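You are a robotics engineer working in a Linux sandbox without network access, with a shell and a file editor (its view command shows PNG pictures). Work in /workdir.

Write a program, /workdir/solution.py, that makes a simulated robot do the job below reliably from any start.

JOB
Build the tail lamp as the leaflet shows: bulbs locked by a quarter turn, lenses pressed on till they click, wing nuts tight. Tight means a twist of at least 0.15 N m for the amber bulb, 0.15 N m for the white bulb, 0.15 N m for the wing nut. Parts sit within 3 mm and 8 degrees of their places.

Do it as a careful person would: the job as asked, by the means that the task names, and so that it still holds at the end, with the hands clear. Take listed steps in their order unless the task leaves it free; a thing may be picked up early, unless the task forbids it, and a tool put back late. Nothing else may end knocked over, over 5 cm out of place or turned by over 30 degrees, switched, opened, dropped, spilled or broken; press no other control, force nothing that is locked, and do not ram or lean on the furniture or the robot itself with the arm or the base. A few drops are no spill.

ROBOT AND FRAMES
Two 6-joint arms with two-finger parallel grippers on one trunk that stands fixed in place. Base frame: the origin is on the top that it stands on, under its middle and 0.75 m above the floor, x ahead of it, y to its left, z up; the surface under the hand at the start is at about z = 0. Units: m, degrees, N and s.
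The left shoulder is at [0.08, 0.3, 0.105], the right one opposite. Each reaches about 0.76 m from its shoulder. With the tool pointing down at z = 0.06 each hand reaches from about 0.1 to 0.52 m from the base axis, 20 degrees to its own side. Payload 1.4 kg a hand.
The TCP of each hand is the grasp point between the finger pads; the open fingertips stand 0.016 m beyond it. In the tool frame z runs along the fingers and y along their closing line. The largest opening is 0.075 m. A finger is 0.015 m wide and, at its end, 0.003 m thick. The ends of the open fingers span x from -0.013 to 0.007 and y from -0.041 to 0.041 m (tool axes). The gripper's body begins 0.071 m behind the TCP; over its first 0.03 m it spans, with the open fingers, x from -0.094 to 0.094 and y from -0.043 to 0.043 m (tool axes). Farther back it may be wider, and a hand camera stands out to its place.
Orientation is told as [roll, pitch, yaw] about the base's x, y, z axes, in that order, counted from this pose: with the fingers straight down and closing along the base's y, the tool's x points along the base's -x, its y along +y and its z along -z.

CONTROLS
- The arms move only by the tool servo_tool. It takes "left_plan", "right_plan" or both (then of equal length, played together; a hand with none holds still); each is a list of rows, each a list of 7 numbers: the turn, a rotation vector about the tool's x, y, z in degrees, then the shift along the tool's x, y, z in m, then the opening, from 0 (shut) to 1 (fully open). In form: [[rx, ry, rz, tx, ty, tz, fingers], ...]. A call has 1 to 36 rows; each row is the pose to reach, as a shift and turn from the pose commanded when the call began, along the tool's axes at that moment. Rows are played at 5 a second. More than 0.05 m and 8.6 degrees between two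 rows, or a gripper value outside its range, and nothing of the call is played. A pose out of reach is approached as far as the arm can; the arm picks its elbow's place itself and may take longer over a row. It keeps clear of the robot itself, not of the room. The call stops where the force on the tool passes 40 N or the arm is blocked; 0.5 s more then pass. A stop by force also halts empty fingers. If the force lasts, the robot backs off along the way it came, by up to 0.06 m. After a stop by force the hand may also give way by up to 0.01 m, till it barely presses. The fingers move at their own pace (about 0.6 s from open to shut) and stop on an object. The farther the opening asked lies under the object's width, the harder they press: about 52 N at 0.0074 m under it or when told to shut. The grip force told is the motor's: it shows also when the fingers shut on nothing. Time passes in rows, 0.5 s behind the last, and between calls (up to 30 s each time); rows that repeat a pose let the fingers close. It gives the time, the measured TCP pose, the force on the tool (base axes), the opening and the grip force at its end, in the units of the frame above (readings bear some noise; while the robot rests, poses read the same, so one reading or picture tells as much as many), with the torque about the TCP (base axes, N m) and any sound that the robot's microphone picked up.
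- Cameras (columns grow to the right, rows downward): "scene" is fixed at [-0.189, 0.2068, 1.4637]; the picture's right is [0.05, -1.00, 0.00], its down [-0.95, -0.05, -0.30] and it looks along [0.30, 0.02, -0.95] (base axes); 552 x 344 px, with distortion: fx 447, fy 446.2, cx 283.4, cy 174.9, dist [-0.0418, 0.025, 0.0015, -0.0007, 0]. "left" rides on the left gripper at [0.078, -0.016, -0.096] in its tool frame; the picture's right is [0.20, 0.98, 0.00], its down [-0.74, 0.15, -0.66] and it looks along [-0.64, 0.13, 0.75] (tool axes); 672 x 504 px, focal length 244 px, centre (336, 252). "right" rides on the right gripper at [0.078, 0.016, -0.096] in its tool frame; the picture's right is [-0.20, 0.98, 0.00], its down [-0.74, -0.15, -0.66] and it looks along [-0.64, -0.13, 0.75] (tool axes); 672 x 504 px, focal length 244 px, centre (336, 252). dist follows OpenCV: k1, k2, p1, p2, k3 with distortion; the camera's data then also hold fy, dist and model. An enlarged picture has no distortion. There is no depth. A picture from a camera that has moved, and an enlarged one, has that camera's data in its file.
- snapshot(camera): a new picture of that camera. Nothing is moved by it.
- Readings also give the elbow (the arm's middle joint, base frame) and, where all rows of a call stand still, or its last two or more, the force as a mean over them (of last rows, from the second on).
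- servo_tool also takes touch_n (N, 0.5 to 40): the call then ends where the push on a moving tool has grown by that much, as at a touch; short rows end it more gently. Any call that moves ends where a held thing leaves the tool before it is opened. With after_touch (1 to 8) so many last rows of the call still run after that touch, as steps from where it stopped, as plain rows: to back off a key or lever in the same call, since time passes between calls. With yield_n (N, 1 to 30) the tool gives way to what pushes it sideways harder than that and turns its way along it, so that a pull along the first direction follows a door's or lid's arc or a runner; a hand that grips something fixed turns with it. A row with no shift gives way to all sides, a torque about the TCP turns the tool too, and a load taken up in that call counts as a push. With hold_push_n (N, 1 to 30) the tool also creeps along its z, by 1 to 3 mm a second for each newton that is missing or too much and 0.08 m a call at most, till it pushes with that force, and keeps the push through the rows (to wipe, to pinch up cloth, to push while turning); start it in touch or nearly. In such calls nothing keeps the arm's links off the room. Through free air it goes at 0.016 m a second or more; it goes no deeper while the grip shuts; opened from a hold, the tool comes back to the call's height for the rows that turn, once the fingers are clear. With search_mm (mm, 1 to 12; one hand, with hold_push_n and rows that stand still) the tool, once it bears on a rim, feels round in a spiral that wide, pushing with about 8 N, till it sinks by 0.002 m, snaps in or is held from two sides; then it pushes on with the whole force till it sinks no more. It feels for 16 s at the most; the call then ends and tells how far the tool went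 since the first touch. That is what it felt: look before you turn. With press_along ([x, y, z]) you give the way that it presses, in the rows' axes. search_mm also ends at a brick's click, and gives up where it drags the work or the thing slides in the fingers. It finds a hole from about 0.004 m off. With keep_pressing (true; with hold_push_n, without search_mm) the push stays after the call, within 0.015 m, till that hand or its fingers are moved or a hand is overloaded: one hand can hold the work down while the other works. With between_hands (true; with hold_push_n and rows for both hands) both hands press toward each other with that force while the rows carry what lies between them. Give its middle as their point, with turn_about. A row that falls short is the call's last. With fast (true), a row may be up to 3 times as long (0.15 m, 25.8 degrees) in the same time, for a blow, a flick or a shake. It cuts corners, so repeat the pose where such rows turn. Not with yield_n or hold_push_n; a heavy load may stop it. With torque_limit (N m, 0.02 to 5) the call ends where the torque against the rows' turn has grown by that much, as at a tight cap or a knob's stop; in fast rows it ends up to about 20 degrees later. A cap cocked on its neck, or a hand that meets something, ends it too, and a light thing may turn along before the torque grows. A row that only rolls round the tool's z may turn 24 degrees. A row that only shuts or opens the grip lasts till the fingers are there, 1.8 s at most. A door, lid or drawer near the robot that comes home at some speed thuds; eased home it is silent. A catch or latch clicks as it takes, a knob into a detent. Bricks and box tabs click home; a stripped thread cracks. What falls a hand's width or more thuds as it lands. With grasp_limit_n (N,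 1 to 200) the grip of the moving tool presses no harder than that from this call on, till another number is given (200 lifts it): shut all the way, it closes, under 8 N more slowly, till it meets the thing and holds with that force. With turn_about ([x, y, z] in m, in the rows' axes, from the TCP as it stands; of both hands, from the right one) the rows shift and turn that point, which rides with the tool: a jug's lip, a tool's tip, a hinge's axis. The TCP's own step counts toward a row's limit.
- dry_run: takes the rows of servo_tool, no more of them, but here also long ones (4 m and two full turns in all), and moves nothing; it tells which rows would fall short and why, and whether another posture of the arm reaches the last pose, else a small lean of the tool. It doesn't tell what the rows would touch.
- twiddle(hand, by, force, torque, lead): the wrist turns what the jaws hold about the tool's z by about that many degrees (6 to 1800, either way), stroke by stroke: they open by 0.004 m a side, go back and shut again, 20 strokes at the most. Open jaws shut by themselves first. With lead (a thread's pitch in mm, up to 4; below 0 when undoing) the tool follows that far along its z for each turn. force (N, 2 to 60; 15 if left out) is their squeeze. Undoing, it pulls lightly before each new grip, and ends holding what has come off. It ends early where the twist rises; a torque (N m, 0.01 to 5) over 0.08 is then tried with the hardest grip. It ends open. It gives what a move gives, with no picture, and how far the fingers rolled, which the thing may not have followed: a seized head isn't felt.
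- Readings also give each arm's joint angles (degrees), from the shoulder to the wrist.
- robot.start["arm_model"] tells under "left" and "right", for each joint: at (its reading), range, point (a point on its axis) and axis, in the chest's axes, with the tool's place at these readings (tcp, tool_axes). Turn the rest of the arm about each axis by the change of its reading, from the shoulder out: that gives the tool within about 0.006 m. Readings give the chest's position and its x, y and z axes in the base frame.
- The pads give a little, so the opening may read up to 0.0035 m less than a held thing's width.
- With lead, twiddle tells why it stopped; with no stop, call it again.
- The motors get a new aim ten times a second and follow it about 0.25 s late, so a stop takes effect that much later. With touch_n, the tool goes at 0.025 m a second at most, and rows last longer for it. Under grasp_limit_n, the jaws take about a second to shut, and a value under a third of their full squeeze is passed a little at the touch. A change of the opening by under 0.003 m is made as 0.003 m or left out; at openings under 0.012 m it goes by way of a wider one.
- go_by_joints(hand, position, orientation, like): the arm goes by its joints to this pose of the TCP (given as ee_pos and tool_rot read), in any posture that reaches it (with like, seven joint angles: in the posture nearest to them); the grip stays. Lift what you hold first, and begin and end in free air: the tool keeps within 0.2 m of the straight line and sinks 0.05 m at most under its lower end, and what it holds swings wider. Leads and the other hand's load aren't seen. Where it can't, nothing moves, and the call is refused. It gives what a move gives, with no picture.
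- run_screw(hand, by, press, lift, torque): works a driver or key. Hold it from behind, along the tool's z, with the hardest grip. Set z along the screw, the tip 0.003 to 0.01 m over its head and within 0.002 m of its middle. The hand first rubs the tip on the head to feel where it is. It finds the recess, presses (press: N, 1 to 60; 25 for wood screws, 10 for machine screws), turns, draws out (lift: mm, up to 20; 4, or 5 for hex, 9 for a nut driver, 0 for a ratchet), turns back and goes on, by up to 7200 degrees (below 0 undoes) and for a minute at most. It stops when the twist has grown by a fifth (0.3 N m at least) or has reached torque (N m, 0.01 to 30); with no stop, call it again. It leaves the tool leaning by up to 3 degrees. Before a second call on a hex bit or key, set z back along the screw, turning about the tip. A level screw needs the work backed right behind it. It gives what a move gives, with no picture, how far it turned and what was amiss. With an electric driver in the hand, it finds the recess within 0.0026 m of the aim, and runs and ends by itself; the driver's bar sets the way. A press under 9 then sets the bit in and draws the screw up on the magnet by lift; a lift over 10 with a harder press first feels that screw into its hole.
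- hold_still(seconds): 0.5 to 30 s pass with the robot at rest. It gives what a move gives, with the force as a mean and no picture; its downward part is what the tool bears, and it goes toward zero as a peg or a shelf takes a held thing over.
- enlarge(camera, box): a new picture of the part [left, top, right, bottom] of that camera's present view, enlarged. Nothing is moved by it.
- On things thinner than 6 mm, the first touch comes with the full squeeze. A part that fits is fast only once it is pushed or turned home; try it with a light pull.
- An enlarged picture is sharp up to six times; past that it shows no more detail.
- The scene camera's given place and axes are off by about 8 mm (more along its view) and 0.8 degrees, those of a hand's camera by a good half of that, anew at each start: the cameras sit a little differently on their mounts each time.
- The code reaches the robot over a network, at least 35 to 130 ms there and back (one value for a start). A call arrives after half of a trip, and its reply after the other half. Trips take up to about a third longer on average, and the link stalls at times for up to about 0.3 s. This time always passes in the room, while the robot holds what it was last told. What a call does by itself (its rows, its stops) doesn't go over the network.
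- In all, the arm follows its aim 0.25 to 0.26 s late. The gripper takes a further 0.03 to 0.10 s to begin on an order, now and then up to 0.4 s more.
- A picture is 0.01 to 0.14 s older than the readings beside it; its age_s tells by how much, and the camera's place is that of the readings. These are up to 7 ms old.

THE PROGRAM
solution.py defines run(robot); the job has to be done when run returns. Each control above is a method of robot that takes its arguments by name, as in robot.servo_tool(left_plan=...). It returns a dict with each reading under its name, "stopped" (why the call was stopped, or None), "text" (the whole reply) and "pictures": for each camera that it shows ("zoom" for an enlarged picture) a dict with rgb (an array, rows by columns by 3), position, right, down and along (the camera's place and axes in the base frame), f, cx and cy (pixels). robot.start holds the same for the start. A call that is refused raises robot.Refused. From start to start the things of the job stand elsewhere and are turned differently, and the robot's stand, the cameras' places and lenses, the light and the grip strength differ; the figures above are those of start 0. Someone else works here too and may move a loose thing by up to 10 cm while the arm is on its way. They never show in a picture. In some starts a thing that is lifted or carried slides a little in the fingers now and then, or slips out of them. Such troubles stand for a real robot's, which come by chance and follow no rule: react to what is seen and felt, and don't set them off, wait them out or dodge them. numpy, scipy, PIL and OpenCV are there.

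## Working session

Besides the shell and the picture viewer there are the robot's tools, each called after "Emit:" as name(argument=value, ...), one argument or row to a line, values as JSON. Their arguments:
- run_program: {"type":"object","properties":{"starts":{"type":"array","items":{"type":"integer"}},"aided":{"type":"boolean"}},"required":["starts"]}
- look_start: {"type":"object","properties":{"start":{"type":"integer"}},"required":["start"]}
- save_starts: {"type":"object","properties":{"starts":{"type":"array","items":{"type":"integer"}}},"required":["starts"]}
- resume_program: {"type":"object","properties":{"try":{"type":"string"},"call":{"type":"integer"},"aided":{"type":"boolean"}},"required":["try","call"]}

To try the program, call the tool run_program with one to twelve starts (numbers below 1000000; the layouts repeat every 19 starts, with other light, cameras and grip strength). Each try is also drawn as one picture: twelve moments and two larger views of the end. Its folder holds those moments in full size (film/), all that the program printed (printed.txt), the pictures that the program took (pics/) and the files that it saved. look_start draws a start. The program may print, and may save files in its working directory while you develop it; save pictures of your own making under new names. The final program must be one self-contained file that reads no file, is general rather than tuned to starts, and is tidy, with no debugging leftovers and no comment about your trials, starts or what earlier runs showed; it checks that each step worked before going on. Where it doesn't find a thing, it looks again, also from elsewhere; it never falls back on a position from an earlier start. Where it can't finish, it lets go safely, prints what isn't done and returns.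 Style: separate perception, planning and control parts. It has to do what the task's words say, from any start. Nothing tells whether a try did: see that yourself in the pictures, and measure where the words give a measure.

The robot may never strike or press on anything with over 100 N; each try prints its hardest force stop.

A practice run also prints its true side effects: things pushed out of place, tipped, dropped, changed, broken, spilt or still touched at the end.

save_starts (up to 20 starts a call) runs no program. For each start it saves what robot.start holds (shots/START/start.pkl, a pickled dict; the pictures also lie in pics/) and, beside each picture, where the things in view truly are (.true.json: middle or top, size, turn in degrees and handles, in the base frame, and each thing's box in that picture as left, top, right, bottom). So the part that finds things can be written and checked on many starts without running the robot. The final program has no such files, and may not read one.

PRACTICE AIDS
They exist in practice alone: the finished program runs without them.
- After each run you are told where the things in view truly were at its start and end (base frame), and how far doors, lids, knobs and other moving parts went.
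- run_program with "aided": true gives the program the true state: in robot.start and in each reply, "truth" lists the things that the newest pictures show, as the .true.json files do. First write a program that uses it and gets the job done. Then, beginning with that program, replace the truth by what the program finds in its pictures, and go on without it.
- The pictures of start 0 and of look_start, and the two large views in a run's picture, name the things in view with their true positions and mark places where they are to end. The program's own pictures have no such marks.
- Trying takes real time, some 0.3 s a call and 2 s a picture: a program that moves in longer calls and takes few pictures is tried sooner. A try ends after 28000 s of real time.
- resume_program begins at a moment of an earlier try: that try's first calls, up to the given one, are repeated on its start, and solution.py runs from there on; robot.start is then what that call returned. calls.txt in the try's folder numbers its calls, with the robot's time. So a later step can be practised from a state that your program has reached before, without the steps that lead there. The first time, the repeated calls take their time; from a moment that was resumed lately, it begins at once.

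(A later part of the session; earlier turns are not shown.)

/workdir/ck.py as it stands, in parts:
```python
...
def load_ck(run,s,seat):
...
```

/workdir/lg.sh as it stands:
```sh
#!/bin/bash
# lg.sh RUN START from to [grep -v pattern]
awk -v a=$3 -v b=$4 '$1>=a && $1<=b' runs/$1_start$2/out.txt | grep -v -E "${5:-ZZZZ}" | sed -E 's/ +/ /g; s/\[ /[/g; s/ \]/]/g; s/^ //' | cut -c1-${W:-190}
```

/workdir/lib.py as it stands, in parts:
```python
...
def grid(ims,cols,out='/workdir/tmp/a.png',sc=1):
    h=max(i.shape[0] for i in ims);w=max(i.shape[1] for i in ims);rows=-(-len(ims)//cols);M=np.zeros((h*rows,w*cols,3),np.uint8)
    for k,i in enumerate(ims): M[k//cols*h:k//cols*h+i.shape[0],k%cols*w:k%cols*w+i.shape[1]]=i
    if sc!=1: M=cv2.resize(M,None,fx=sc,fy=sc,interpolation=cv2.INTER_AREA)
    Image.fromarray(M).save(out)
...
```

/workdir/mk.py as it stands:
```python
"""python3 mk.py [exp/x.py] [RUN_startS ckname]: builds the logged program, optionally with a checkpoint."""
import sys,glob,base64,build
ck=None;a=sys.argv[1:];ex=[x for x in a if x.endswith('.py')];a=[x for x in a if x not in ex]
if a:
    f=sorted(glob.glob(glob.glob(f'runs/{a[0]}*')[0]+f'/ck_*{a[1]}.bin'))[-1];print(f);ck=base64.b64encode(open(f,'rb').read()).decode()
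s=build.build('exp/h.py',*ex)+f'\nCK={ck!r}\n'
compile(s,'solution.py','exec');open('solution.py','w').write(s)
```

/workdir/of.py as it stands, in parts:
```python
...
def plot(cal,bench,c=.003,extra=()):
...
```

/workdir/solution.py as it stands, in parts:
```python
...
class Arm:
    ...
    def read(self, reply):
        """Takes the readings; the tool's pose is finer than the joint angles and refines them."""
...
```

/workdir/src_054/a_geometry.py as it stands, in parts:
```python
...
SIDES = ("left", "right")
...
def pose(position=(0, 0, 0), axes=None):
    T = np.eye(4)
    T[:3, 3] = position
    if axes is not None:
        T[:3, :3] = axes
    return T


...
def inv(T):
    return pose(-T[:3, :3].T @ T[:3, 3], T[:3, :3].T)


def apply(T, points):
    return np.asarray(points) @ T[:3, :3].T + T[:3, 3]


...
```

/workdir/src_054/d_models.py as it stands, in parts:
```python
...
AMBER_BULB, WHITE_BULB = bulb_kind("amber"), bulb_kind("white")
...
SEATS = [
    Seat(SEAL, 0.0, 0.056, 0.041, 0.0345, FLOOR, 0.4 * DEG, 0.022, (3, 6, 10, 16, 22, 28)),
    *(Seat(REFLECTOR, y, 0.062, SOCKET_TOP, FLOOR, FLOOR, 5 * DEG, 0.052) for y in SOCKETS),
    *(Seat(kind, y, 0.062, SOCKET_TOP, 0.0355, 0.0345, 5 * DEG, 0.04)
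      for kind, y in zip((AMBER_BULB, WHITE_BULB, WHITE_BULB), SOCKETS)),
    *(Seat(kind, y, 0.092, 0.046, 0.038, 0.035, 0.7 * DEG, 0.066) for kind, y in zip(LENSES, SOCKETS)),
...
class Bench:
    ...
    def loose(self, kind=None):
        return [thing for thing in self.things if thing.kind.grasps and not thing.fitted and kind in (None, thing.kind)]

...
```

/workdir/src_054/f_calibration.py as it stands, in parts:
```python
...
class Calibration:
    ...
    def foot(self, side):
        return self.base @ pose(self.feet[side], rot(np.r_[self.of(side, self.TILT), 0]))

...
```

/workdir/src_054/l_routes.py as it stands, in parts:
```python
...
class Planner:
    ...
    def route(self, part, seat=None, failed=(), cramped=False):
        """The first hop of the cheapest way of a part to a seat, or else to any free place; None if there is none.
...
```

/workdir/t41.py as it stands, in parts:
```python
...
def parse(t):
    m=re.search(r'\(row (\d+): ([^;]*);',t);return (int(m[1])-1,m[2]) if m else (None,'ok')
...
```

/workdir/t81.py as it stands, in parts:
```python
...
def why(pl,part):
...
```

```bash
cd /workdir && python3 mk.py && python3 -c "import ast;ast.parse(open('solution.py').read())" && tail -5 solution.py | cut -c1-150
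```

```text
    try: job.withdraw()
    except Exception: P(traceback.format_exc())
    import resource;P('END rss',resource.getrusage(0).ru_maxrss//1024,'real',round(time.time()-t0),'cpu',round(time.process_time()-c0),{k:np.round(v).

CK=None
```

Emit:
run_program(
  starts=[101,102,103,104,105,106,107,108,109,110],
)

```text
start 101: the program ran to its end; ended at 2191 s after 1392 calls; force stops 0; side effects: none; picture: runs/055_start101/film.png
truly, at the start (base frame, m): lens seal middle [0.279, 0.154, 0.014], turned -44.0 degrees; reflector middle [0.205, 0.304, 0.007], turned 47.0 degrees; reflector middle [0.437, 0.021, 0.007], turned 30.0 degrees; wire guard middle [0.457, -0.113, 0.032], turned 133.0 degrees; amber bulb middle [0.136, -0.013, 0.011], turned -55.0 degrees; white bulb middle [0.081, 0.046, 0.011], turned -99.0 degrees; white bulb middle [0.218, 0.122, 0.011], turned 6.0 degrees; amber lens middle [0.414, -0.343, 0.026], turned 131.0 degrees; red lens middle [0.653, -0.192, 0.026], turned 149.0 degrees; white lens middle [0.445, -0.23, 0.026], turned -165.0 degrees; wing nut middle [0.219, -0.154, 0.007], turned -22.0 degrees; wing nut middle [0.291, -0.182, 0.007], turned -167.0 degrees; tail lamp leaflet middle [0.488, 0.177, 0.133], turned -45.0 degrees; slider block middle [0.675, -0.378, 0.009], turned -45.0 degrees; slider block middle [0.718, -0.336, 0.009], turned -45.0 degrees; rubber boot middle [0.693, -0.509, 0.025], turned -45.0 degrees
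truly, at the end (base frame, m): wire guard middle [0.282, -0.029, 0.064], turned 135.0 degrees; amber lens middle [0.239, 0.016, 0.061], turned -135.0 degrees; red lens middle [0.283, -0.028, 0.061], turned -135.0 degrees; white lens middle [0.327, -0.072, 0.061], turned 135.0 degrees; wing nut middle [0.194, 0.061, 0.044], turned 116.0 degrees; wing nut middle [0.372, -0.117, 0.044], turned -45.0 degrees
BUILT

start 102: the program ran to its end; ended at 1816 s after 1141 calls; force stops 0; side effects: none; picture: runs/055_start102/film.png
truly, at the start (base frame, m): lens seal middle [0.455, 0.195, 0.014], turned -90.0 degrees; reflector middle [0.116, 0.034, 0.007], turned 160.0 degrees; reflector middle [0.447, 0.422, 0.007], turned 177.0 degrees; reflector middle [0.231, 0.116, 0.007], turned -135.0 degrees; wire guard middle [0.445, -0.126, 0.032], turned -96.0 degrees; amber bulb middle [0.182, 0.231, 0.011], turned 108.0 degrees; white bulb middle [0.189, 0.436, 0.011], turned -171.0 degrees; white bulb middle [0.329, 0.272, 0.011], turned -81.0 degrees; amber lens middle [0.075, -0.112, 0.026], turned 111.0 degrees; red lens middle [0.339, -0.215, 0.026], turned -20.0 degrees; white lens middle [0.193, -0.099, 0.026], turned -58.0 degrees; wing nut middle [0.198, 0.045, 0.007], turned 175.0 degrees; wing nut middle [0.178, -0.028, 0.007], turned 22.0 degrees; slider block middle [0.42, -0.445, 0.009], turned -90.0 degrees; slider block middle [0.36, -0.445, 0.009], turned -90.0 degrees; cross pin middle [0.281, -0.445, 0.015], turned -90.0 degrees
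truly, at the end (base frame, m): wire guard middle [0.33, 0.08, 0.064], turned 90.0 degrees; amber lens middle [0.33, 0.142, 0.061], turned -180.0 degrees; red lens middle [0.33, 0.08, 0.061], turned 90.0 degrees; white lens middle [0.33, 0.018, 0.061], turned -90.0 degrees; wing nut middle [0.33, -0.046, 0.044], turned 41.0 degrees; wing nut middle [0.33, 0.206, 0.044], turned 47.0 degrees; rubber boot middle [0.28, -0.55, 0.025], turned -90.0 degrees; cross pin middle [0.281, -0.445, 0.015], turned -90.0 degrees; slider block middle [0.36, -0.445, 0.009], turned -90.0 degrees; boot band middle [0.4, -0.545, 0.005], turned -90.0 degrees; slider block middle [0.42, -0.445, 0.009], turned -90.0 degrees; striped drive cup middle [0.37, -0.895, 0.04], turned -90.0 degrees
BUILT

start 103: the program ran to its end; ended at 674 s after 430 calls; force stops 0; side effects: none; picture: runs/055_start103/film.png
truly, at the start (base frame, m): lens seal middle [0.455, 0.095, 0.014], turned -90.0 degrees; reflector middle [0.436, 0.363, 0.007], turned 153.0 degrees; reflector middle [0.214, 0.102, 0.007], turned -19.0 degrees; reflector middle [0.216, -0.015, 0.007], turned 85.0 degrees; wire guard middle [0.43, -0.166, 0.032], turned -86.0 degrees; amber bulb middle [0.125, 0.237, 0.011], turned 166.0 degrees; white bulb middle [0.288, 0.33, 0.011], turned 77.0 degrees; white bulb middle [0.37, 0.239, 0.011], turned 92.0 degrees; amber lens middle [0.213, -0.44, 0.026], turned 136.0 degrees; red lens middle [0.407, -0.361, 0.026], turned -158.0 degrees; white lens middle [0.319, -0.26, 0.026], turned -32.0 degrees; wing nut middle [0.157, -0.087, 0.007], turned -161.0 degrees; wing nut middle [0.238, -0.072, 0.007], turned 19.0 degrees; slider block middle [0.42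, -0.545, 0.009], turned -90.0 degrees; slider block middle [0.36, -0.545, 0.009], turned -90.0 degrees; cross pin middle [0.281, -0.545, 0.015], turned -90.0 degrees
truly, at the end (base frame, m): lens seal middle [0.329, -0.02, 0.034], turned -90.0 degrees; reflector middle [0.33, -0.082, 0.039], turned 92.0 degrees; reflector middle [0.33, 0.042, 0.039], turned -4.0 degrees; reflector middle [0.33, -0.02, 0.039], turned 71.0 degrees; wire guard middle [0.43, -0.166, 0.032], turned -86.0 degrees; amber bulb middle [0.114, 0.21, 0.011], turned 151.0 degrees; white bulb middle [0.288, 0.33, 0.011], turned 77.0 degrees; white bulb middle [0.37, 0.239, 0.011], turned 92.0 degrees; amber lens middle [0.213, -0.44, 0.026], turned 136.0 degrees; red lens middle [0.407, -0.361, 0.026], turned -158.0 degrees; wing nut middle [0.157, -0.087, 0.007], turned -161.0 degrees; wing nut middle [0.238, -0.072, 0.007], turned 19.0 degrees; cross pin middle [0.281, -0.545, 0.015], turned -90.0 degrees; rubber boot middle [0.28, -0.65, 0.025], turned -90.0 degrees; slider block middle [0.36, -0.545, 0.009], turned -90.0 degrees; slider block middle [0.42, -0.545, 0.009], turned -90.0 degrees
STOPPED no way was found to bring the amber bulb to its place 9

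start 104: the program ran to its end; ended at 1941 s after 1217 calls; force stops 0; side effects: none; picture: runs/055_start104/film.png
truly, at the start (base frame, m): lens seal middle [0.455, 0.395, 0.014], turned -90.0 degrees; reflector middle [0.399, 0.69, 0.007], turned 41.0 degrees; reflector middle [0.376, 0.495, 0.007], turned -3.0 degrees; reflector middle [0.217, 0.545, 0.007], turned 52.0 degrees; wire guard middle [0.423, 0.004, 0.032], turned 86.0 degrees; amber bulb middle [0.137, 0.389, 0.011], turned -91.0 degrees; white bulb middle [0.28, 0.656, 0.011], turned 135.0 degrees; white bulb middle [0.417, 0.558, 0.011], turned 177.0 degrees; amber lens middle [0.066, 0.157, 0.026], turned -98.0 degrees; red lens middle [0.306, -0.107, 0.026], turned -66.0 degrees; white lens middle [0.216, 0.152, 0.026], turned -3.0 degrees; wing nut middle [0.163, 0.248, 0.007], turned 84.0 degrees; slider block middle [0.42, -0.245, 0.009], turned -90.0 degrees; boot band middle [0.4, -0.345, 0.005], turned -90.0 degrees; slider block middle [0.36, -0.245, 0.009], turned -90.0 degrees; rubber boot middle [0.28, -0.35, 0.025], turned -90.0 degrees
truly, at the end (base frame, m): lens seal middle [0.329, 0.28, 0.034], turned -90.0 degrees; wire guard middle [0.33, 0.28, 0.064], turned 90.0 degrees; amber lens middle [0.33, 0.342, 0.061], turned 0.0 degrees; red lens middle [0.33, 0.28, 0.061], turned -90.0 degrees; white lens middle [0.33, 0.218, 0.061], turned -90.0 degrees; wing nut middle [0.33, 0.154, 0.044], turned 72.0 degrees; rubber boot middle [0.28, -0.35, 0.025], turned -90.0 degrees; striped drive cup middle [0.37, -0.695, 0.04], turned -90.0 degrees; boot band middle [0.4, -0.345, 0.005], turned -90.0 degrees; cross pin middle [0.281, -0.245, 0.015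], turned -90.0 degrees; stub bearing middle [0.275, -0.79, 0.006], turned -90.0 degrees; slider block middle [0.36, -0.245, 0.009], turned -90.0 degrees; drive shaft leaflet middle [0.619, -0.52, 0.133], turned -90.0 degrees
BUILT

start 105: the program ran to its end; ended at 2085 s after 1280 calls; force stops 0; side effects: none; picture: runs/055_start105/film.png
truly, at the start (base frame, m): lens seal middle [0.455, -0.005, 0.014], turned -90.0 degrees; reflector middle [0.11, -0.025, 0.007], turned 73.0 degrees; reflector middle [0.462, 0.148, 0.007], turned 5.0 degrees; reflector middle [0.205, 0.067, 0.007], turned -129.0 degrees; wire guard middle [0.457, -0.313, 0.032], turned 99.0 degrees; amber bulb middle [0.348, 0.321, 0.011], turned 102.0 degrees; white bulb middle [0.334, 0.073, 0.011], turned -90.0 degrees; white bulb middle [0.413, 0.21, 0.011], turned -93.0 degrees; red lens middle [0.324, -0.44, 0.026], turned -126.0 degrees; white lens middle [0.357, -0.344, 0.026], turned -74.0 degrees; wing nut middle [0.231, -0.058, 0.007], turned 161.0 degrees; wing nut middle [0.144, -0.194, 0.007], turned 100.0 degrees; tail lamp leaflet middle [0.613, -0.058, 0.133], turned -89.0 degrees; slider block middle [0.42, -0.645, 0.009], turned -90.0 degrees
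truly, at the end (base frame, m): wire guard middle [0.33, -0.119, 0.064], turned 90.0 degrees; amber lens middle [0.33, -0.058, 0.061], turned 180.0 degrees; red lens middle [0.33, -0.12, 0.061], turned 0.0 degrees; white lens middle [0.33, -0.182, 0.061], turned 0.0 degrees; wing nut middle [0.33, 0.006, 0.044], turned 81.0 degrees; wing nut middle [0.33, -0.246, 0.044], turned -119.0 degrees; cross pin middle [0.281, -0.645, 0.015], turned -90.0 degrees; slider block middle [0.36, -0.645, 0.009], turned -90.0 degrees; rubber boot middle [0.28, -0.75, 0.025], turned -90.0 degrees; slider block middle [0.42, -0.645, 0.009], turned -90.0 degrees; boot band middle [0.4, -0.745, 0.005], turned -90.0 degrees
BUILT

start 106: the program ran to its end; ended at 2008 s after 1238 calls; force stops 0; side effects: none; picture: runs/055_start106/film.png
truly, at the start (base frame, m): lens seal middle [0.455, 0.195, 0.014], turned -90.0 degrees; reflector middle [0.326, 0.26, 0.007], turned 97.0 degrees; reflector middle [0.229, 0.433, 0.007], turned 13.0 degrees; reflector middle [0.187, 0.14, 0.007], turned 63.0 degrees; wire guard middle [0.531, -0.208, 0.032], turned 168.0 degrees; amber bulb middle [0.138, 0.261, 0.011], turned 140.0 degrees; white bulb middle [0.307, 0.337, 0.011], turned -162.0 degrees; white bulb middle [0.36, 0.32, 0.011], turned -103.0 degrees; amber lens middle [0.22, -0.274, 0.026], turned -137.0 degrees; red lens middle [0.454, -0.337, 0.026], turned 20.0 degrees; white lens middle [0.245, -0.175, 0.026], turned -14.0 degrees; wing nut middle [0.201, 0.002, 0.007], turned -16.0 degrees; wing nut middle [0.218, -0.055, 0.007], turned -157.0 degrees; slider block middle [0.42, -0.445, 0.009], turned -90.0 degrees; slider block middle [0.36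, -0.445, 0.009], turned -90.0 degrees; cross pin middle [0.281, -0.445, 0.015], turned -90.0 degrees
truly, at the end (base frame, m): lens seal middle [0.329, 0.081, 0.033], turned -90.0 degrees; wire guard middle [0.33, 0.08, 0.064], turned -90.0 degrees; amber lens middle [0.33, 0.142, 0.061], turned 90.0 degrees; red lens middle [0.33, 0.08, 0.061], turned 90.0 degrees; white lens middle [0.33, 0.018, 0.061], turned 0.0 degrees; wing nut middle [0.33, -0.046, 0.044], turned 66.0 degrees; rubber boot middle [0.28, -0.55, 0.025], turned -90.0 degrees; cross pin middle [0.281, -0.445, 0.015], turned -90.0 degrees; slider block middle [0.36, -0.445, 0.009], turned -90.0 degrees; boot band middle [0.4, -0.545, 0.005], turned -90.0 degrees; slider block middle [0.42, -0.445, 0.009], turned -90.0 degrees
BUILT

start 107: the program ran to its end; ended at 1870 s after 1190 calls; force stops 0; side effects: none; picture: runs/055_start107/film.png
truly, at the start (base frame, m): lens seal middle [0.455, 0.195, 0.014], turned -90.0 degrees; reflector middle [0.221, 0.251, 0.007], turned 155.0 degrees; reflector middle [0.387, 0.481, 0.007], turned 69.0 degrees; reflector middle [0.145, 0.06, 0.007], turned -150.0 degrees; wire guard middle [0.471, -0.115, 0.032], turned -89.0 degrees; amber bulb middle [0.274, 0.375, 0.027], turned -90.0 degrees; white bulb middle [0.329, 0.242, 0.011], turned -41.0 degrees; white bulb middle [0.341, 0.328, 0.011], turned 106.0 degrees; amber lens middle [0.057, -0.126, 0.026], turned -135.0 degrees; red lens middle [0.272, -0.268, 0.026], turned -14.0 degrees; white lens middle [0.327, -0.17, 0.026], turned -91.0 degrees; wing nut middle [0.236, 0.136, 0.007], turned 109.0 degrees; wing nut middle [0.217, -0.044, 0.007], turned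 168.0 degrees; slider block middle [0.42, -0.445, 0.009], turned -90.0 degrees; slider block middle [0.36, -0.445, 0.009], turned -90.0 degrees; cross pin middle [0.281, -0.445, 0.015], turned -90.0 degrees
truly, at the end (base frame, m): lens seal middle [0.329, 0.081, 0.034], turned -90.0 degrees; wire guard middle [0.329, 0.079, 0.064], turned 90.0 degrees; amber lens middle [0.33, 0.142, 0.061], turned 0.0 degrees; red lens middle [0.33, 0.08, 0.061], turned 90.0 degrees; white lens middle [0.33, 0.018, 0.061], turned 0.0 degrees; wing nut middle [0.33, -0.046, 0.044], turned 65.0 degrees; rubber boot middle [0.28, -0.55, 0.025], turned -90.0 degrees; cross pin middle [0.281, -0.445, 0.015], turned -90.0 degrees; slider block middle [0.36, -0.445, 0.009], turned -90.0 degrees; boot band middle [0.4, -0.545, 0.005], turned -90.0 degrees; slider block middle [0.42, -0.445, 0.009], turned -90.0 degrees; striped drive cup middle [0.37, -0.895, 0.04], turned -90.0 degrees
BUILT

start 108: the program ran to its end; ended at 2085 s after 1253 calls; force stops 0; side effects: none; picture: runs/055_start108/film.png
truly, at the start (base frame, m): lens seal middle [0.455, -0.005, 0.014], turned -90.0 degrees; reflector middle [0.227, 0.035, 0.007], turned -147.0 degrees; reflector middle [0.505, 0.234, 0.007], turned 65.0 degrees; reflector middle [0.19, -0.06, 0.007], turned -78.0 degrees; wire guard middle [0.412, -0.271, 0.032], turned -101.0 degrees; amber bulb middle [0.338, 0.297, 0.011], turned 37.0 degrees; white bulb middle [0.336, 0.214, 0.011], turned 165.0 degrees; white bulb middle [0.438, 0.142, 0.011], turned -56.0 degrees; amber lens middle [0.275, -0.445, 0.026], turned -48.0 degrees; red lens middle [0.454, -0.471, 0.026], turned -54.0 degrees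; white lens middle [0.217, -0.338, 0.026], turned 89.0 degrees; wing nut middle [0.179, -0.155, 0.007], turned 115.0 degrees; wing nut middle [0.101, -0.152, 0.007], turned -105.0 degrees; tail lamp leaflet middle [0.61, -0.131, 0.133], turned -92.0 degrees; slider block middle [0.42, -0.645, 0.009], turned -90.0 degrees
truly, at the end (base frame, m): wire guard middle [0.33, -0.12, 0.064], turned -90.0 degrees; amber lens middle [0.33, -0.058, 0.061], turned 0.0 degrees; red lens middle [0.33, -0.12, 0.061], turned 90.0 degrees; white lens middle [0.33, -0.182, 0.061], turned -90.0 degrees; wing nut middle [0.33, 0.006, 0.044], turned 68.0 degrees; wing nut middle [0.33, -0.246, 0.044], turned -111.0 degrees; slider block middle [0.36, -0.645, 0.009], turned -90.0 degrees; rubber boot middle [0.28, -0.75, 0.025], turned -90.0 degrees; pressure plate middle [0.265, 0.745, 0.01], turned -90.0 degrees; slider block middle [0.42, -0.645, 0.009], turned -90.0 degrees; boot band middle [0.4, -0.745, 0.005], turned -90.0 degrees
BUILT

start 109: the program ran to its end; ended at 2262 s after 1454 calls; force stops 0; side effects: none; picture: runs/055_start109/film.png
truly, at the start (base frame, m): lens seal middle [0.455, 0.095, 0.014], turned -90.0 degrees; reflector middle [0.194, 0.026, 0.007], turned -50.0 degrees; reflector middle [0.289, 0.192, 0.007], turned 96.0 degrees; reflector middle [0.46, 0.285, 0.007], turned -150.0 degrees; wire guard middle [0.436, -0.162, 0.032], turned -81.0 degrees; amber bulb middle [0.122, 0.036, 0.011], turned -65.0 degrees; white bulb middle [0.225, 0.117, 0.011], turned -138.0 degrees; white bulb middle [0.386, 0.275, 0.027], turned -90.0 degrees; amber lens middle [0.186, -0.291, 0.026], turned -136.0 degrees; red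 lens middle [0.35, -0.409, 0.026], turned -77.0 degrees; white lens middle [0.342, -0.247, 0.026], turned 85.0 degrees; wing nut middle [0.177, -0.109, 0.007], turned -136.0 degrees; wing nut middle [0.233, -0.088, 0.007], turned 167.0 degrees; slider block middle [0.42, -0.545, 0.009], turned -90.0 degrees; slider block middle [0.36, -0.545, 0.009], turned -90.0 degrees; tail lamp leaflet middle [0.605, -0.072, 0.133], turned -92.0 degrees
truly, at the end (base frame, m): lens seal middle [0.329, -0.019, 0.034], turned -90.0 degrees; wire guard middle [0.33, -0.019, 0.064], turned -90.0 degrees; amber lens middle [0.33, 0.042, 0.061], turned 0.0 degrees; red lens middle [0.33, -0.02, 0.061], turned 0.0 degrees; white lens middle [0.33, -0.082, 0.061], turned 180.0 degrees; wing nut middle [0.33, -0.146, 0.044], turned 38.0 degrees; cross pin middle [0.281, -0.545, 0.015], turned -90.0 degrees; rubber boot middle [0.28, -0.65, 0.025], turned -90.0 degrees; slider block middle [0.36, -0.545, 0.009], turned -90.0 degrees; slider block middle [0.42, -0.545, 0.009], turned -90.0 degrees; boot band middle [0.4, -0.645, 0.005], turned -90.0 degrees; pressure plate middle [0.265, 0.845, 0.01], turned -90.0 degrees
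BUILT

start 110: the program ran to its end; ended at 2320 s after 1394 calls; force stops 0; side effects: none; picture: runs/055_start110/film.png
truly, at the start (base frame, m): lens seal middle [0.455, 0.195, 0.014], turned -90.0 degrees; reflector middle [0.452, 0.335, 0.007], turned -126.0 degrees; reflector middle [0.128, 0.043, 0.007], turned -119.0 degrees; reflector middle [0.208, 0.145, 0.007], turned -7.0 degrees; wire guard middle [0.432, -0.105, 0.032], turned -94.0 degrees; amber bulb middle [0.286, 0.46, 0.011], turned 123.0 degrees; white bulb middle [0.342, 0.406, 0.011], turned 46.0 degrees; white bulb middle [0.412, 0.483, 0.011], turned 104.0 degrees; amber lens middle [0.155, -0.246, 0.026], turned 81.0 degrees; red lens middle [0.266, -0.242, 0.026], turned 73.0 degrees; white lens middle [0.227, -0.145, 0.026], turned -103.0 degrees; wing nut middle [0.239, -0.014, 0.007], turned 33.0 degrees; wing nut middle [0.175, -0.037, 0.007], turned 24.0 degrees; slider block middle [0.42, -0.445, 0.009], turned -90.0 degrees; slider block middle [0.36, -0.445, 0.009], turned -90.0 degrees; cross pin middle [0.281, -0.445, 0.015], turned -90.0 degrees
truly, at the end (base frame, m): lens seal middle [0.329, 0.081, 0.034], turned -90.0 degrees; wire guard middle [0.33, 0.08, 0.064], turned -90.0 degrees; amber lens middle [0.33, 0.142, 0.061], turned -180.0 degrees; red lens middle [0.33, 0.08, 0.061], turned 180.0 degrees; white lens middle [0.33, 0.018, 0.061], turned -90.0 degrees; wing nut middle [0.33, -0.046, 0.044], turned -88.0 degrees; wing nut middle [0.33, 0.206, 0.044], turned -132.0 degrees; rubber boot middle [0.28, -0.55, 0.025], turned -90.0 degrees; cross pin middle [0.281, -0.445, 0.015], turned -90.0 degrees; slider block middle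 [0.36, -0.445, 0.009], turned -90.0 degrees; boot band middle [0.4, -0.545, 0.005], turned -90.0 degrees; slider block middle [0.42, -0.445, 0.009], turned -90.0 degrees
BUILT
```

```bash
cd /workdir && python3 sm.py 055 | cut -c1-260 | head -70; W=230 ./lg.sh 055 103 290 430 'fit ' | head -90
```

```text
101(L6) [11@697] 778peck 796peck 820peck 831peck 843peck 858peck 873peck 884peck 886:perform:the wing nut would not go in [12@1111] 1148<<servo_tool stopped in row 6 (right hand): the held thing left the tool; the commanded pose is now the measu 1148:sink:stop
102(L7) END 1141 1815.7s rss360 real2086
103(L8) [4@243] 243shove 244<<servo_tool left hand out of reach, approached as far as the arm can: row 16 (row 16: the arm would meet the 244:come_down:the arm could not follow 246shove 259search amber bulb[- 279search_everywhere a 351search_everywhere a 424:f
104(L9) [7@480] 484shove [12@923] 927shove 940search wing nut[-16 947shove END 1217 1941.2s rss375 real2205
105(L10) [0@85] 96:come_down:the fingers did not get down beside the seal [12@985] 1019<<servo_tool stopped in row 5 (left hand): the held thing left the tool; the commanded pose is now the measur 1019:perform:stopped in row 5 (left hand): the held thing left 
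106(L11) END 1238 2008.2s rss360 real2321
107(L12) [6@337] 341shove [7@431] 436search amber lens[- END 1190 1869.8s rss359 real2138
108(L13) [11@640] 861:close_on:the fingers closed to 2 mm on the wing nut [12@929] 937:come_down:the wing nut is not where it was 945search wing nut[-22 965shove END 1253 2084.8s rss344 real2291
109(L14) [9@555] 589peck 617peck [11@683] 759peck 780peck 792peck 807peck 832peck 845peck 856peck 867peck 869:perform:the wing nut would not go in [12@1153] 1195<<servo_tool stopped in row 4 (right hand): the held thing left the tool; the commanded pose is now
110(L15) [6@423] 427shove [7@521] 535shove 565shove END 1394 2320.4s rss359 real2448
337 503.4 look_for leaflet . . -> leaflet[276 81 132]
337 503.4 look_for guard . . -> guard[101 -147 32]
337 503.4 look_for bulb holder . . -> bulb holder[2 296 8]
337 503.4 look_for seal rest . . -> seal rest[124 115 6]
337 503.4 look_for amber lens . . -> amber lens[-114 -424 25]
337 503.4 look_for red lens . . -> red lens[82 -344 25]
337 503.4 look_for white lens . . -> white lens[-9 -242 25]
337 503.4 look_for amber bulb . . -> amber bulb[-216 231 11]
337 503.4 look_for white bulb . . -> white bulb[-41 352 11]
337 503.4 look_for white bulb . . -> white bulb[41 260 11]
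337 503.4 look_for wing nut . . -> wing nut[-93 -53 7]
337 503.4 look_for wing nut . . -> wing nut[-174 -68 6]
337 503.4 search_everywhere -> True
337 503.4 next_move -> None
337 503.4 >> examine amber bulb[-216 231 11] left None
337 503.4 next_move -> None
337 503.4 >> examine amber bulb[-216 231 11] right None
343 533.2 review . . -> ()
351 540.8 next_move -> None
351 540.8 >> search_everywhere amber bulb
410 618.8 look_for leaflet . . -> leaflet[276 80 132]
410 618.8 look_for guard . . -> guard[101 -146 32]
410 618.8 look_for bulb holder . . -> bulb holder[2 297 8]
410 618.8 look_for seal rest . . -> seal rest[124 115 6]
410 618.8 look_for amber lens . . -> amber lens[-114 -424 25]
410 618.8 look_for red lens . . -> red lens[81 -344 25]
410 618.8 look_for white lens . . -> white lens[-9 -242 25]
410 618.8 look_for amber bulb . . -> amber bulb[-216 231 11]
410 618.8 look_for white bulb . . -> white bulb[-40 353 11]
410 618.8 look_for white bulb . . -> white bulb[41 260 11]
410 618.8 look_for wing nut . . -> wing nut[-173 -68 6]
410 618.8 look_for wing nut . . -> wing nut[-93 -52 7]
410 618.8 search_everywhere -> True
410 618.8 next_move -> None
410 618.8 >> examine amber bulb[-216 231 11] left None
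410 618.8 next_move -> None
410 618.8 >> examine amber bulb[-216 231 11] right None
416 648.9 review . . -> ()
424 656.6 next_move -> None
424 656.6 !! fill no way was found to bring the amber bulb to its place
424 656.6 STOPPED no way was found to bring the amber bulb to its place
425 662.1 back_off right -> None
425 662.1 ST back_off r tcp [-207.8 193.6 118.8] w 74.8 slack [-0.1 -0.5 0.8 -0.6 -0. -0.1] F [0.3 -0.2 -0.3] T [0.01 -0.03 0.01]
429 671.8 back_off left -> None
429 671.8 ST back_off l tcp [-110.7 575.9 166.1] w 75.1 slack [-0. 0. -0. 0.1 -0. -0.] F [0.1 -0.5 0.4] T [0. 0.02 -0.04]
430 673.6 END rss 353 real 826 cpu 115 {'snapshot': [93.0, 102.0, 0.0], 'go_by_joints': [32.0, 49.0, 72.0], 'servo_tool': [246.0, 461.0, 601.0], 'enlarge': [59.0, 65.0, 0.0]}
```

```bash
cd /workdir && python3 sm.py 055 101 103 109 105| fold -w 250; W=260 ./lg.sh 055 103 236 282 'fit |look_for' | head -60; cat src/k_paths.py; cat t81.py ck.py
```

```text
101(L6) [11@697] 778peck 796peck 820peck 831peck 843peck 858peck 873peck 884peck 886:perform:the wing nut would not go in [12@1111] 1148<<servo_tool stopped in row 6 (right hand): the held thing left the tool; the commanded pose is now the measu 1148
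:sink:stopped in row 6 (right hand): the held thing left the tool; 1154search wing nut[-12 END 1392 2191.3s rss358 real2443
103(L8) [4@243] 243shove 244<<servo_tool left hand out of reach, approached as far as the arm can: row 16 (row 16: the arm would meet the 244:come_down:the arm could not follow 246shove 259search amber bulb[- 279search_everywhere a 351search_everywhe
re a 424:fill:no way was found to bring the amber bulb to its place STOPPED no way was found to bring the amber bulb to its place END 430 673.6s rss353 real826
105(L10) [0@85] 96:come_down:the fingers did not get down beside the seal [12@985] 1019<<servo_tool stopped in row 5 (left hand): the held thing left the tool; the commanded pose is now the measur 1019:perform:stopped in row 5 (left hand): the held t
hing left the tool;  1025search wing nut[-21 END 1280 2085.1s rss339 real2293
109(L14) [9@555] 589peck 617peck [11@683] 759peck 780peck 792peck 807peck 832peck 845peck 856peck 867peck 869:perform:the wing nut would not go in [12@1153] 1195<<servo_tool stopped in row 4 (right hand): the held thing left the tool; the commanded p
ose is now the measu 1195:sink:stopped in row 4 (right hand): the held thing left the tool; 1201search wing nut[-12 END 1454 2261.8s rss350 real2441
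236 335.2 sink left 0.007 . -> 0.003836
236 335.2 ST sink l tcp [-3. -58.7 68.4] w 45.1 slack [0. 1.6 0. 0.1 -0.2 -0.] F [-0.8 1.7 0.6] T [0.04 0.04 -0.01] load [0.1 -0.6 -45. -0.2 -61.6 46.1] raw 50.6 rawtcp 72.8
237 336.3 push left 3 . 0.4 -> None
237 336.3 ST push l tcp [-3.4 -59.5 61.8] w 45.1 slack [0.1 1.3 0.5 0.5 -0.1 -0.] F [-2.2 2.3 0.3] T [0.01 0.04 -0.03] load [0.4 -0.2 -45.2 -0.7 -62.2 39.5] raw 43.9 rawtcp 66.1
237 336.3 goes_in left reflector y-0.062 . -> True
237 336.3 ST goes_in l tcp [-3.4 -59.5 61.8] w 45.1 slack [0.1 1.3 0.5 0.5 -0.1 -0.] F [-2.2 2.3 0.3] T [0.01 0.04 -0.03] load [0.4 -0.2 -45.2 -0.7 -62.2 39.5] raw 43.9 rawtcp 66.1
241 341.8 >> fasten reflector[0 -62 39] reflector y-0.062
243 341.8 inspect left reflector[0 -62 39] 0.0015 -> [-0.1 -0.1 -45.1 -0.1 -62.3 32.1]
243 341.8 CHECKPOINT seat4 rss 351
243 341.8 >> fill amber bulb y0.062
243 341.8 next_move -> SHOVE amber bulb[-204 259 11] left [-0. -1. 0.] q [-14. 1. 143. 67. 7. -46.]
243 341.8 >> examine amber bulb[-204 259 11] left SHOVE amber bulb[-204 259 11] left [-0. -1. 0.] q [-14. 1. 143. 67. 7. -46.]
243 341.8 next_move -> SHOVE amber bulb[-204 259 11] left [-0. -1. 0.] q [-14. 1. 142. 68. 7. -47.]
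243 341.8 >> perform SHOVE amber bulb[-204 259 11] left [-0. -1. 0.] q [-14. 1. 142. 68. 7. -47.] amber bulb y0.062
244 354.1 << servo_tool left hand out of reach, approached as far as the arm can: row 16 (row 16: the arm would meet the robot's body; short by 0.018 m and 4.0 degrees)
244 354.1 !! come_down the arm could not follow
244 354.1 !! shove the arm could not follow
244 354.1 !! perform the arm could not follow
244 354.1 >> recover amber bulb y0.062
246 355.8 back_off left -> None
246 355.8 ST back_off l tcp [-181.2 282.6 64.5] w 0.0 slack [0.1 -0. 0. 0. 0. 0.] F [-0.3 0. -0.1] T [-0.03 -0.02 -0.03]
246 355.8 next_move -> SHOVE amber bulb[-204 259 11] left [-0. -1. 0.] q [-14. 1. 142. 68. 7. -47.]
246 355.8 >> examine amber bulb[-204 259 11] left SHOVE amber bulb[-204 259 11] left [-0. -1. 0.] q [-14. 1. 142. 68. 7. -47.]
246 355.8 next_move -> SHOVE amber bulb[-204 259 11] left [-0. -1. 0.] q [-14. 1. 142. 68. 7. -47.]
246 355.8 >> perform SHOVE amber bulb[-204 259 11] left [-0. -1. 0.] q [-14. 1. 142. 68. 7. -47.] amber bulb y0.062
251 370.6 settle [42.5 -150. -29.1 -198.7 289.8 19.4] -> True
252 373.2 sink left 0.003885 . -> 0.0001237
252 373.2 ST sink l tcp [-197.2 290. 18.6] w 0.0 slack [0.3 1.4 2. -0.8 -0.4 -0.2] F [4.6 -1.4 11.3] T [0.14 -0.19 -0.11]
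252 373.2 come_down left amber bulb[-205 259 11] [40.4 -150.8 -29.6 -197.2 289.5 17.9] 0 0.04266 -> None
252 373.2 ST come_down l tcp [-197.2 290. 18.6] w 0.0 slack [0.3 1.4 2. -0.8 -0.4 -0.2] F [4.6 -1.4 11.3] T [0.14 -0.19 -0.11]
255 380.8 shove SHOVE amber bulb[-205 211 11] left [-0. -1. 0.] q [-14. 1. 142. 68. 7. -47.] -> None
255 380.8 ST shove l tcp [-190.5 238. 61.4] w 0.0 slack [0.5 -1.1 -1.1 1. 0.6 0.6] F [-0.6 -1.1 -3.] T [-0.03 -0.07 0.03]
255 380.8 next_move -> HOP amber bulb[-205 211 11] left g9 final=True cost 1.6 to [0. 0. -45. 0. 62. 38.] q [-66. 14. 127. 68. 2. 6.]
255 380.8 >> examine amber bulb[-205 211 11] left HOP amber bulb[-205 211 11] left g9 final=True cost 1.6 to [0. 0. -45. 0. 62. 38.] q [-66. 14. 127. 68. 2. 6.]
258 387.5 review . . -> (amber bulb[-205 211 11])
259 387.5 >> search amber bulb[-205 211 11]
263 394.4 search -> True
263 394.4 next_move -> None
263 394.4 >> examine amber bulb[-216 230 11] left None
265 401.2 review . . -> ()
266 401.2 next_move -> None
266 401.2 >> examine amber bulb[-216 231 11] right None
271 418.4 review . . -> ()
279 426.0 next_move -> None
279 426.0 >> search_everywhere amber bulb


# ======================================================================================
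# Planning: keeping clear
# ======================================================================================

def perch(swing, radius, height, lean=0.0, roll=0.0):
    """Joint angles for the wrist standing over a place in the arm's own plane."""
    q = solve_chain(pose((radius, 0, height), tool_axes(0, lean)))
    q[0], q[5] = swing, roll
    return q


class Blocked(Trouble):
    """There is no free way, and nothing has moved."""


class Space:
    """The room that one arm has, with its present opening and load, among a list of blocks.

    In cramped work the hand may brush a block, and come nearer to where the robot would stop it.
    """

    TRAVEL_GAP = 0.014

    def __init__(self, arm, blocks, width, load=None, cramped=False):
        self.arm, self.foot, self.blocks = arm, arm.foot, blocks
        self.own_gap, self.brush = (2.5 * MM, 2.5 * MM) if cramped else (10 * MM, 0.0)
        self.balls = gripper_balls(width) if load is None else np.vstack([gripper_balls(width), load])
        self.guarded = guarded_balls(arm.side, width)
        trunk, across = pose(-arm.calibration.feet[arm.side]), pose(arm.calibration.feet[arm.side] * (0, -2, 0))
        self.fences = [FOOT_FENCE, TRUNK_FENCE.placed(trunk), FOOT_FENCE.placed(across), SHOULDER_FENCE.placed(across)]
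        self.offset = arm.calibration.of(arm.side, Calibration.OFFSET)
        self.centres = np.array([piece.pose[:3, 3] for piece in blocks])
        self.extents = np.array([np.abs(piece.pose[:3, :3]) @ piece.half for piece in blocks])

    def room(self, q):
        """How far the joints are from their ends and the elbow from being straight."""
        return np.minimum(joint_room(q - self.offset), np.nan_to_num(q[..., 2] - 22 * DEG, nan=-1))

    @staticmethod
    def ride(balls, q):
        """The centres of balls that ride with the tool, their distances from the upper arm's axis, and the joints."""
        T, points, axes = chain(q)
        centres = balls[:, :3] @ T[:, :3, :3].transpose(0, 2, 1) + T[:, None, :3, 3]
        upper, spokes = (points[:, 2] - points[:, 1])[:, None], centres - points[:, 1:2]
        along = np.clip((spokes * upper).sum(-1) / UPPER_ARM[2] ** 2, 0, 1)
        return centres, norm(spokes - along[..., None] * upper), points, axes

    def leeway(self, q):
        """How far the hand is from where the robot would stop it short of its own body."""
        centres, from_upper, points, _ = self.ride(self.guarded, q - self.offset)
        distances = [*(fence.distance(centres) for fence in self.fences), from_upper - 0.019,
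                     norm(centres - points[:, 1:2] * (0.55, 0.55, 1)) - 0.032]
        return (np.min(distances, 0) - self.guarded[:, 3]).min(1)

    def body(self, q):
        """The centres and radii of balls that fill the hand and forearm, and how far the hand is from the upper arm."""
        hand, from_upper, points, axes = self.ride(self.balls, q)
        shares = np.array([0, 0.25, 0.5, 0.75, 1.0])[:, None]
        links = np.concatenate([points[:, 2:3] + shares * (points[:, 3:4] - points[:, 2:3]), points[:, 4:5],
                                points[:, 4:5] + 0.045 * axes[:, 4:5]], 1)
        return (apply(self.foot, np.concatenate([hand, links], 1)), np.r_[self.balls[:, 3], [0.045] * 4, [0.06] * 3],
                (from_upper - self.balls[:, 3]).min(1) - 0.042)

    def gaps(self, q, enough=0.04):
        """The least distance to anything for each row of joint angles, up to what is enough."""
        centres, radii, from_upper = self.body(q)
        gap = np.min([(centres[..., 2] - radii).min(1), from_upper, self.leeway(q) - self.own_gap,
                      np.full(len(q), enough)], 0)
        low, high = (centres - radii[:, None]).min(1), (centres + radii[:, None]).max(1)
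        for piece, centre, extent in zip(self.blocks, self.centres, self.extents):
            near = np.flatnonzero(np.maximum(low - centre - extent, centre - extent - high).max(1) < gap)
            if len(near):
                gap[near] = np.minimum(gap[near], (piece.distance(centres[near]) - radii).min(1) + self.brush)
        return gap

    def passable(self, a, b, ends, margin):
        """Whether the straight joint move is free; near an end of the journey less room is asked."""
        count = int(np.abs((b - a) * (0.55, 0.5, 0.4, 0.3, 0.22, 0.15)).sum() / 0.012) + 2
        q = np.linspace(a, b, count)
        asked = np.full(count, margin)
        for end, gap in ends:
            asked = np.minimum(asked, gap - 1.5 * MM + 2 * margin * np.abs(q - end).max(1))
        return (self.gaps(q, margin + MM) >= asked).all()

    def perches(self, start, goal, random, scattered):
        """Joint angles over both ends of a journey, drawn in from there, and so many scattered along it."""
        nodes = [solve_chain(shifted(chain(q)[0], rot(EZ * q[0]) @ (aside, 0, 1) * rise))
                 for q in (start, goal) for rise in (0.02, 0.05, 0.08) for aside in (0, 0.7, -0.7)]
        nodes += [perch(q[0], *drawn_in, roll) for q in (start, goal) for roll in (q[5], 0)
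                  for drawn_in in ((0.17, 0.195, 15 * DEG), (0.15, 0.22, 30 * DEG), (0.12, 0.25, 42 * DEG))]
        for _ in range(scattered):
            between = start + (goal - start) * np.clip(random.uniform(-0.3, 1.3), 0, 1)
            lean = max(0, random.uniform(-0.6, 0.9))
            nodes.append(perch(between[0] + random.normal(0, 0.15), random.uniform(0.15, 0.4) + 0.1 * lean,
                               random.uniform(0.13, 0.18) + 0.14 * lean, lean, between[5] * random.choice([1, 1, 0])))
        nodes = np.array(nodes)
        return nodes[self.room(nodes) > 2 * DEG]

    def shortest(self, nodes, ends, margin):
        """The nodes to pass from the first to the second, by a lazy search; None if there is no way."""
        cost = norm((nodes[:, None] - nodes) * (1, 1, 1, 0.6, 0.5, 0.4)) + 0.1
        queue, came_from, checks = [(0.0, 0.0, 0, 0)], {}, 0
        while queue and checks < 500:
            _, spent, node, before = heapq.heappop(queue)
            if node in came_from:
                continue
            checks += 1
            if node and not self.passable(nodes[before], nodes[node], ends, margin):
                continue
            came_from[node] = before
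            if node == 1:
                way = [1]
                while came_from[way[-1]]:
                    way.append(came_from[way[-1]])
                return list(nodes[way[::-1]])
            for other in range(1, len(nodes)):
                if other not in came_from:
                    total = spent + cost[node, other]
                    heapq.heappush(queue, (total + 1.5 * cost[other, 1], total, other, node))
        return None

    def path(self, start, goal):
        """Joint angles to pass on a free way; a narrow one is taken only where no wide one is found."""
        ends, random = list(zip((start, goal), self.gaps(np.array([start, goal])))), np.random.default_rng(1)
        for margin, scattered in itertools.product(self.TRAVEL_GAP * np.array([1, 0.6, 0.3]), (0, 90)):
            if self.passable(start, goal, ends, margin):
                return [goal]
            nodes = self.perches(start, goal, random, scattered)
            way = self.shortest(np.vstack([start, goal, nodes[self.gaps(nodes) > margin]]), ends, margin)
            if way:
                return way
        raise Blocked("no free way was found")
from ck import *
def why(pl,part):
    cal=pl.calibration;k=part.kind;names={}
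    groups={'trunk':cal.fixed_blocks()[:1],'feet':cal.fixed_blocks()[1:],'clutter':pl.bench.clutter,**{t.kind.name+str(i):[b.placed(t.pose) for b in t.kind.blocks] for i,t in enumerate(pl.bench.things) if t is not part}}
    for arm in pl.arms.values():
        arm.correction=np.eye(4);rows=[]
        for gi,g in enumerate(k.grasps):
            tools=k.twins(part.pose)@g.tool;sp=Space(arm,pl.blocks(part),g.opening)
            q=arm.joints_for(tools);qh=arm.joints_for(tools+pose(EZ*.035)-np.eye(4));room=np.minimum(sp.room(q),sp.room(qh))
            for j in np.flatnonzero((room>0)&(tools[:,2,2]<-.5)):
                c,r,fu=sp.body(q[j:j+1]);d={n:min((b.distance(c[0])-r).min() for b in B) for n,B in groups.items() if B};d['upper']=fu[0];d['leeway']=sp.leeway(q[j:j+1])[0]-.01;d['table']=(c[0,:,2]-r).min()+.005;d['room']=(room[j]/DEG-2.5)*2e-3
                s=sorted(d.items(),key=lambda e:e[1]);rows.append((s[0][1],gi,np.round(q[j]/DEG),[(n,round(float(v)*1e3,1)) for n,v in s[:3]]))
        for r in sorted(rows,key=lambda r:-r[0])[:4]: print(arm.side,*r[1:])
if __name__=='__main__':
    cal,bench,arms,pl=load_ck('053',94,4);p=bench.loose(REFLECTOR)[0];p.pose=flat(-.150,.185)
    print(apply(inv(cal.base),p.middle)*1e3);why(pl,p)
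    cal,bench,arms,pl=load_ck('053',56,6);p=bench.loose(WHITE_BULB)[0];print(apply(inv(cal.base),p.middle)*1e3,yaw_of(inv(cal.base)@p.pose)/DEG);why(pl,p)
    grid([plot(cal,bench,.0015)],1)
"""load a checkpoint offline: cal,bench,arms,planner=load_ck(run,start,seat)"""
from of import *
import zlib,io,glob
ALLK={k.name:k for k in STOCK+[LAMP]}
def load_ck(run,s,seat):
    g={}
    for k in ALLK.values():
        g['k'+k.name]=k
        for i,gr in enumerate(k.grasps): g[f'g{k.name}{i}']=gr
    for c in(Calibration,Arm,Bench,Thing,Load,Block,Solid,Grasp,Patch): g['c'+c.__name__]=c
    g['robot']=None
    class Up(pickle.Unpickler):
        def persistent_load(s,k): return g[k]
    f=glob.glob(f'/workdir/runs/{run}_start{s}/ck_*_seat{seat}.bin')[0]
    d=Up(io.BytesIO(zlib.decompress(open(f,'rb').read()))).load();cl=[]
    for n,v in d['bench']['clutter']:
        c=g['c'+n].__new__(g['c'+n]);c.__dict__.update({a:(np.float64(x) if a=='aside' else x) for a,x in v.items()});cl.append(c)
    d['bench']['clutter']=cl
    cal=Calibration(FEET);cal.__dict__.update(d['cal']);bench=Bench();bench.__dict__.update(d['bench']);arms={}
    for h in SIDES:
        a=Arm.__new__(Arm);a.__dict__.update(d['arms'][h]);a.calibration=cal;arms[h]=a
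    return cal,bench,arms,Planner(bench,cal,arms)
def things(cal,bench):
    for t in bench.things: print(f'{t.kind.name:12s}',np.round(t.middle*1e3),'base',np.round(apply(inv(cal.base),t.middle)*1e3),'yaw',round(yaw_of(t.pose)/DEG),'F'*t.fitted)
if __name__=='__main__':
    ims=[]
    for a in sys.argv[2:]:
        s,seat=a.split(':');cal,bench,arms,pl=load_ck(sys.argv[1],s,seat);things(cal,bench);ims.append(plot(cal,bench,.002))
    grid(ims,2)
```

```bash
cd /workdir && cat > t88.py <<'E'
from t81 import *
cal,bench,arms,pl=load_ck('055',103,4);p=bench.loose(AMBER_BULB)[0]
print(apply(inv(cal.base),p.middle)*1e3,np.round(inv(cal.base)[:3,:3]@p.pose[:3,2],2));why(pl,p)
print('cramped',pl.route(p,SEATS[4],cramped=True) is not None)
for h in SIDES: print(h,apply(inv(cal.base),cal.foot(h)[:3,3])*1e3)
grid([plot(cal,bench,.001)],1)
E
python3 t88.py; grep -n 'def bulb_kind' -A32 src/d_models.py; grep -n 'FENCE\|def fixed_blocks\|TRUNK_BLOCK' -A2 src/c_solids.py src/d_models.py src/f_calibration.py src/b_kinematics.py | head -60; python3 show.py 055 103 3 0.7 243-279 raw; ls runs | grep -E '_start(8|27|46|65|84)$'
```

```text
[117.68 242.44  11.33] [ 0.28 -0.94  0.17]
left 56 [-27. -21. 148.  69. -24.  82.] [('feet', -12.9), ('upper', -12.6), ('leeway', -12.2)]
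left 62 [-45.   3. 137.  67.  -8.  27.] [('leeway', -15.9), ('feet', -11.2), ('upper', -9.9)]
left 69 [  7. -12. 150.  67. -11. -64.] [('feet', -16.7), ('upper', -13.4), ('leeway', -8.3)]
left 27 [-16. -20. 148.  71.  -1. -93.] [('leeway', -17.3), ('feet', -16.9), ('upper', -16.8)]
right 4 [ 78.  33.  98.   2.  22. -19.] [('leeway', -10.4), ('feet', -3.7), ('table', -0.2)]
right 6 [ 79.  37.  88.  17.  19. -21.] [('leeway', -11.4), ('feet', -3.5), ('table', 7.1)]
right 48 [77. 56. 48. 56. 19.  1.] [('feet', -15.7), ('leeway', -8.3), ('table', 5.8)]
right 8 [ 80.  40.  78.  28.  16. -22.] [('leeway', -21.8), ('feet', -13.6), ('table', 7.3)]
cramped False
left [ 60.  300.1   0. ]
right [  60.  -299.9    0. ]
191:def bulb_kind(colour):
192-    neck = MM * np.array([(7.3, 16), (8.3, 19.1)])
193-    globe = MM * np.array([(8.3, 19.1), (11.7, 25), (12.95, 31), (12.4, 37), (9.3, 42.5), (5.3, 45), (1, 46)])
194-    cap = MM * np.array([(6.6, 0.4), (7.4, 1.2), (7.4, 16)])
195-    glass = [Solid(lathe(neck), colour), Solid(lathe(globe), colour), Rim(0.0074, 0.016, (1, 0))]
196-    lying, centre = pose((-0.0227, 0, 0.0073), rot(EY * 80 * DEG)), EZ * 0.033
197-    grasps = [pinch(centre, 0.008, 0, lean, 0.026, 0.042, cost=float(-70 < lean < -15))
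198-              for lean in (0, 15, -15, 30, -30, 38, -38, 44, -44, 52, -52, 60, -60, 80, -80, 100, -100, 115, -115)]
199-    cramped = dict(rest=lying, fitting=False, cost=1.5)
200-    for lean in (0, 20, -20):
201-        grasps += [pinch(centre, 0.005, yaw, lean, 0.026, 0.035, bank, **cramped)
202-                   for yaw in (0, 30, 150, 180, 210, 330) for bank in (0, 18, -18)]
203-        grasps += [pinch(EZ * 0.023, 0.005, yaw, lean, 0.046, 0.056, **cramped) for yaw in (90, 270)]
204-        grasps += [pinch(EZ * 0.007, 0.005, 180, lean, 0.015, 0.024, **cramped)]
205-    return Kind(colour + " bulb", glass + [Solid(lathe(cap), "steel", False)],
206-                [post(0.0075, 0, 0.02), post(0.013, 0.023, 0.044)], 0,
207-                np.array([(*centre, 0.013), (0, 0, 0.018, 0.0075), (0, 0, 0.007, 0.007)]), grasps, 25,
208-                [lying, pose(EZ * 0.004)], [lying], glass + [Solid(lathe(cap), "steel")],
209-                turning_grasps=[pinch(centre, 0.008, 0, lean, 0.026, 0.04) for lean in range(-12, 25, 4)])
210-
211-
212-def lens_kind(colour):
213-    cap = np.vstack([slab(half, half, 0.046, top, corner=0.003)
214-                     for half, top in MM * np.array([(27.75, 48), (27.15, 49.9), (25.7, 50.7)])])
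215-    walls = Solid(slab(0.02775, 0.02775, 0, 0.046, corner=0.003), "frosted" if colour == "white" else colour)
216-    corners = np.array(list(itertools.product((-0.021, 0, 0.021), (-0.021, 0, 0.021), (0.008, 0.026, 0.044))))
217-    return Kind(colour + " lens", [walls, Solid(cap, colour)], [block(0.028, 0.028, 0, 0.052, corner=0.003)], 4,
218-                np.c_[corners, np.full(27, 0.008)],
219-                [pinch((0, 0, 0.038), 0.012, 0, lean, 0.056, FULL_OPENING, fitting=abs(lean) < 20)
220-                 for lean in (0, 15, -15, 30, -30, 45, -45, 55)], 45)
221-
222-
223-def guard_kind():
src/d_models.py:81:TRUNK_BLOCK = post(0.052, -0.02, 0.7, x=-0.012)
src/d_models.py-82-FOOT_BLOCKS = [block(0.04, 0.102, -0.02, 0.012), post(0.04, 0, 0.07), post(0.062, 0.055, 0.15)]
src/d_models.py-83-# What the robot by itself keeps the guarded balls of a hand off.
src/d_models.py:84:TRUNK_FENCE, FOOT_FENCE, SHOULDER_FENCE = post(0.035, -0.05, 0.04), block(0.016, 0.086, -0.05, 0.046), post(0.04, 0.075, 0.135)
src/d_models.py-85-
src/d_models.py-86-
--
src/f_calibration.py:58:    def fixed_blocks(self):
src/f_calibration.py-59-        """The robot's trunk and the feet of its arms."""
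src/f_calibration.py:60:        return [TRUNK_BLOCK.placed(self.base)] + [piece.placed(self.foot(side)) for side in SIDES for piece in FOOT_BLOCKS]
src/f_calibration.py-61-
src/f_calibration.py-62-    def mount(self, side):
11
030_start27
031_start46
034_start46
035_start46
040_start65
046_start65
048_start84
```

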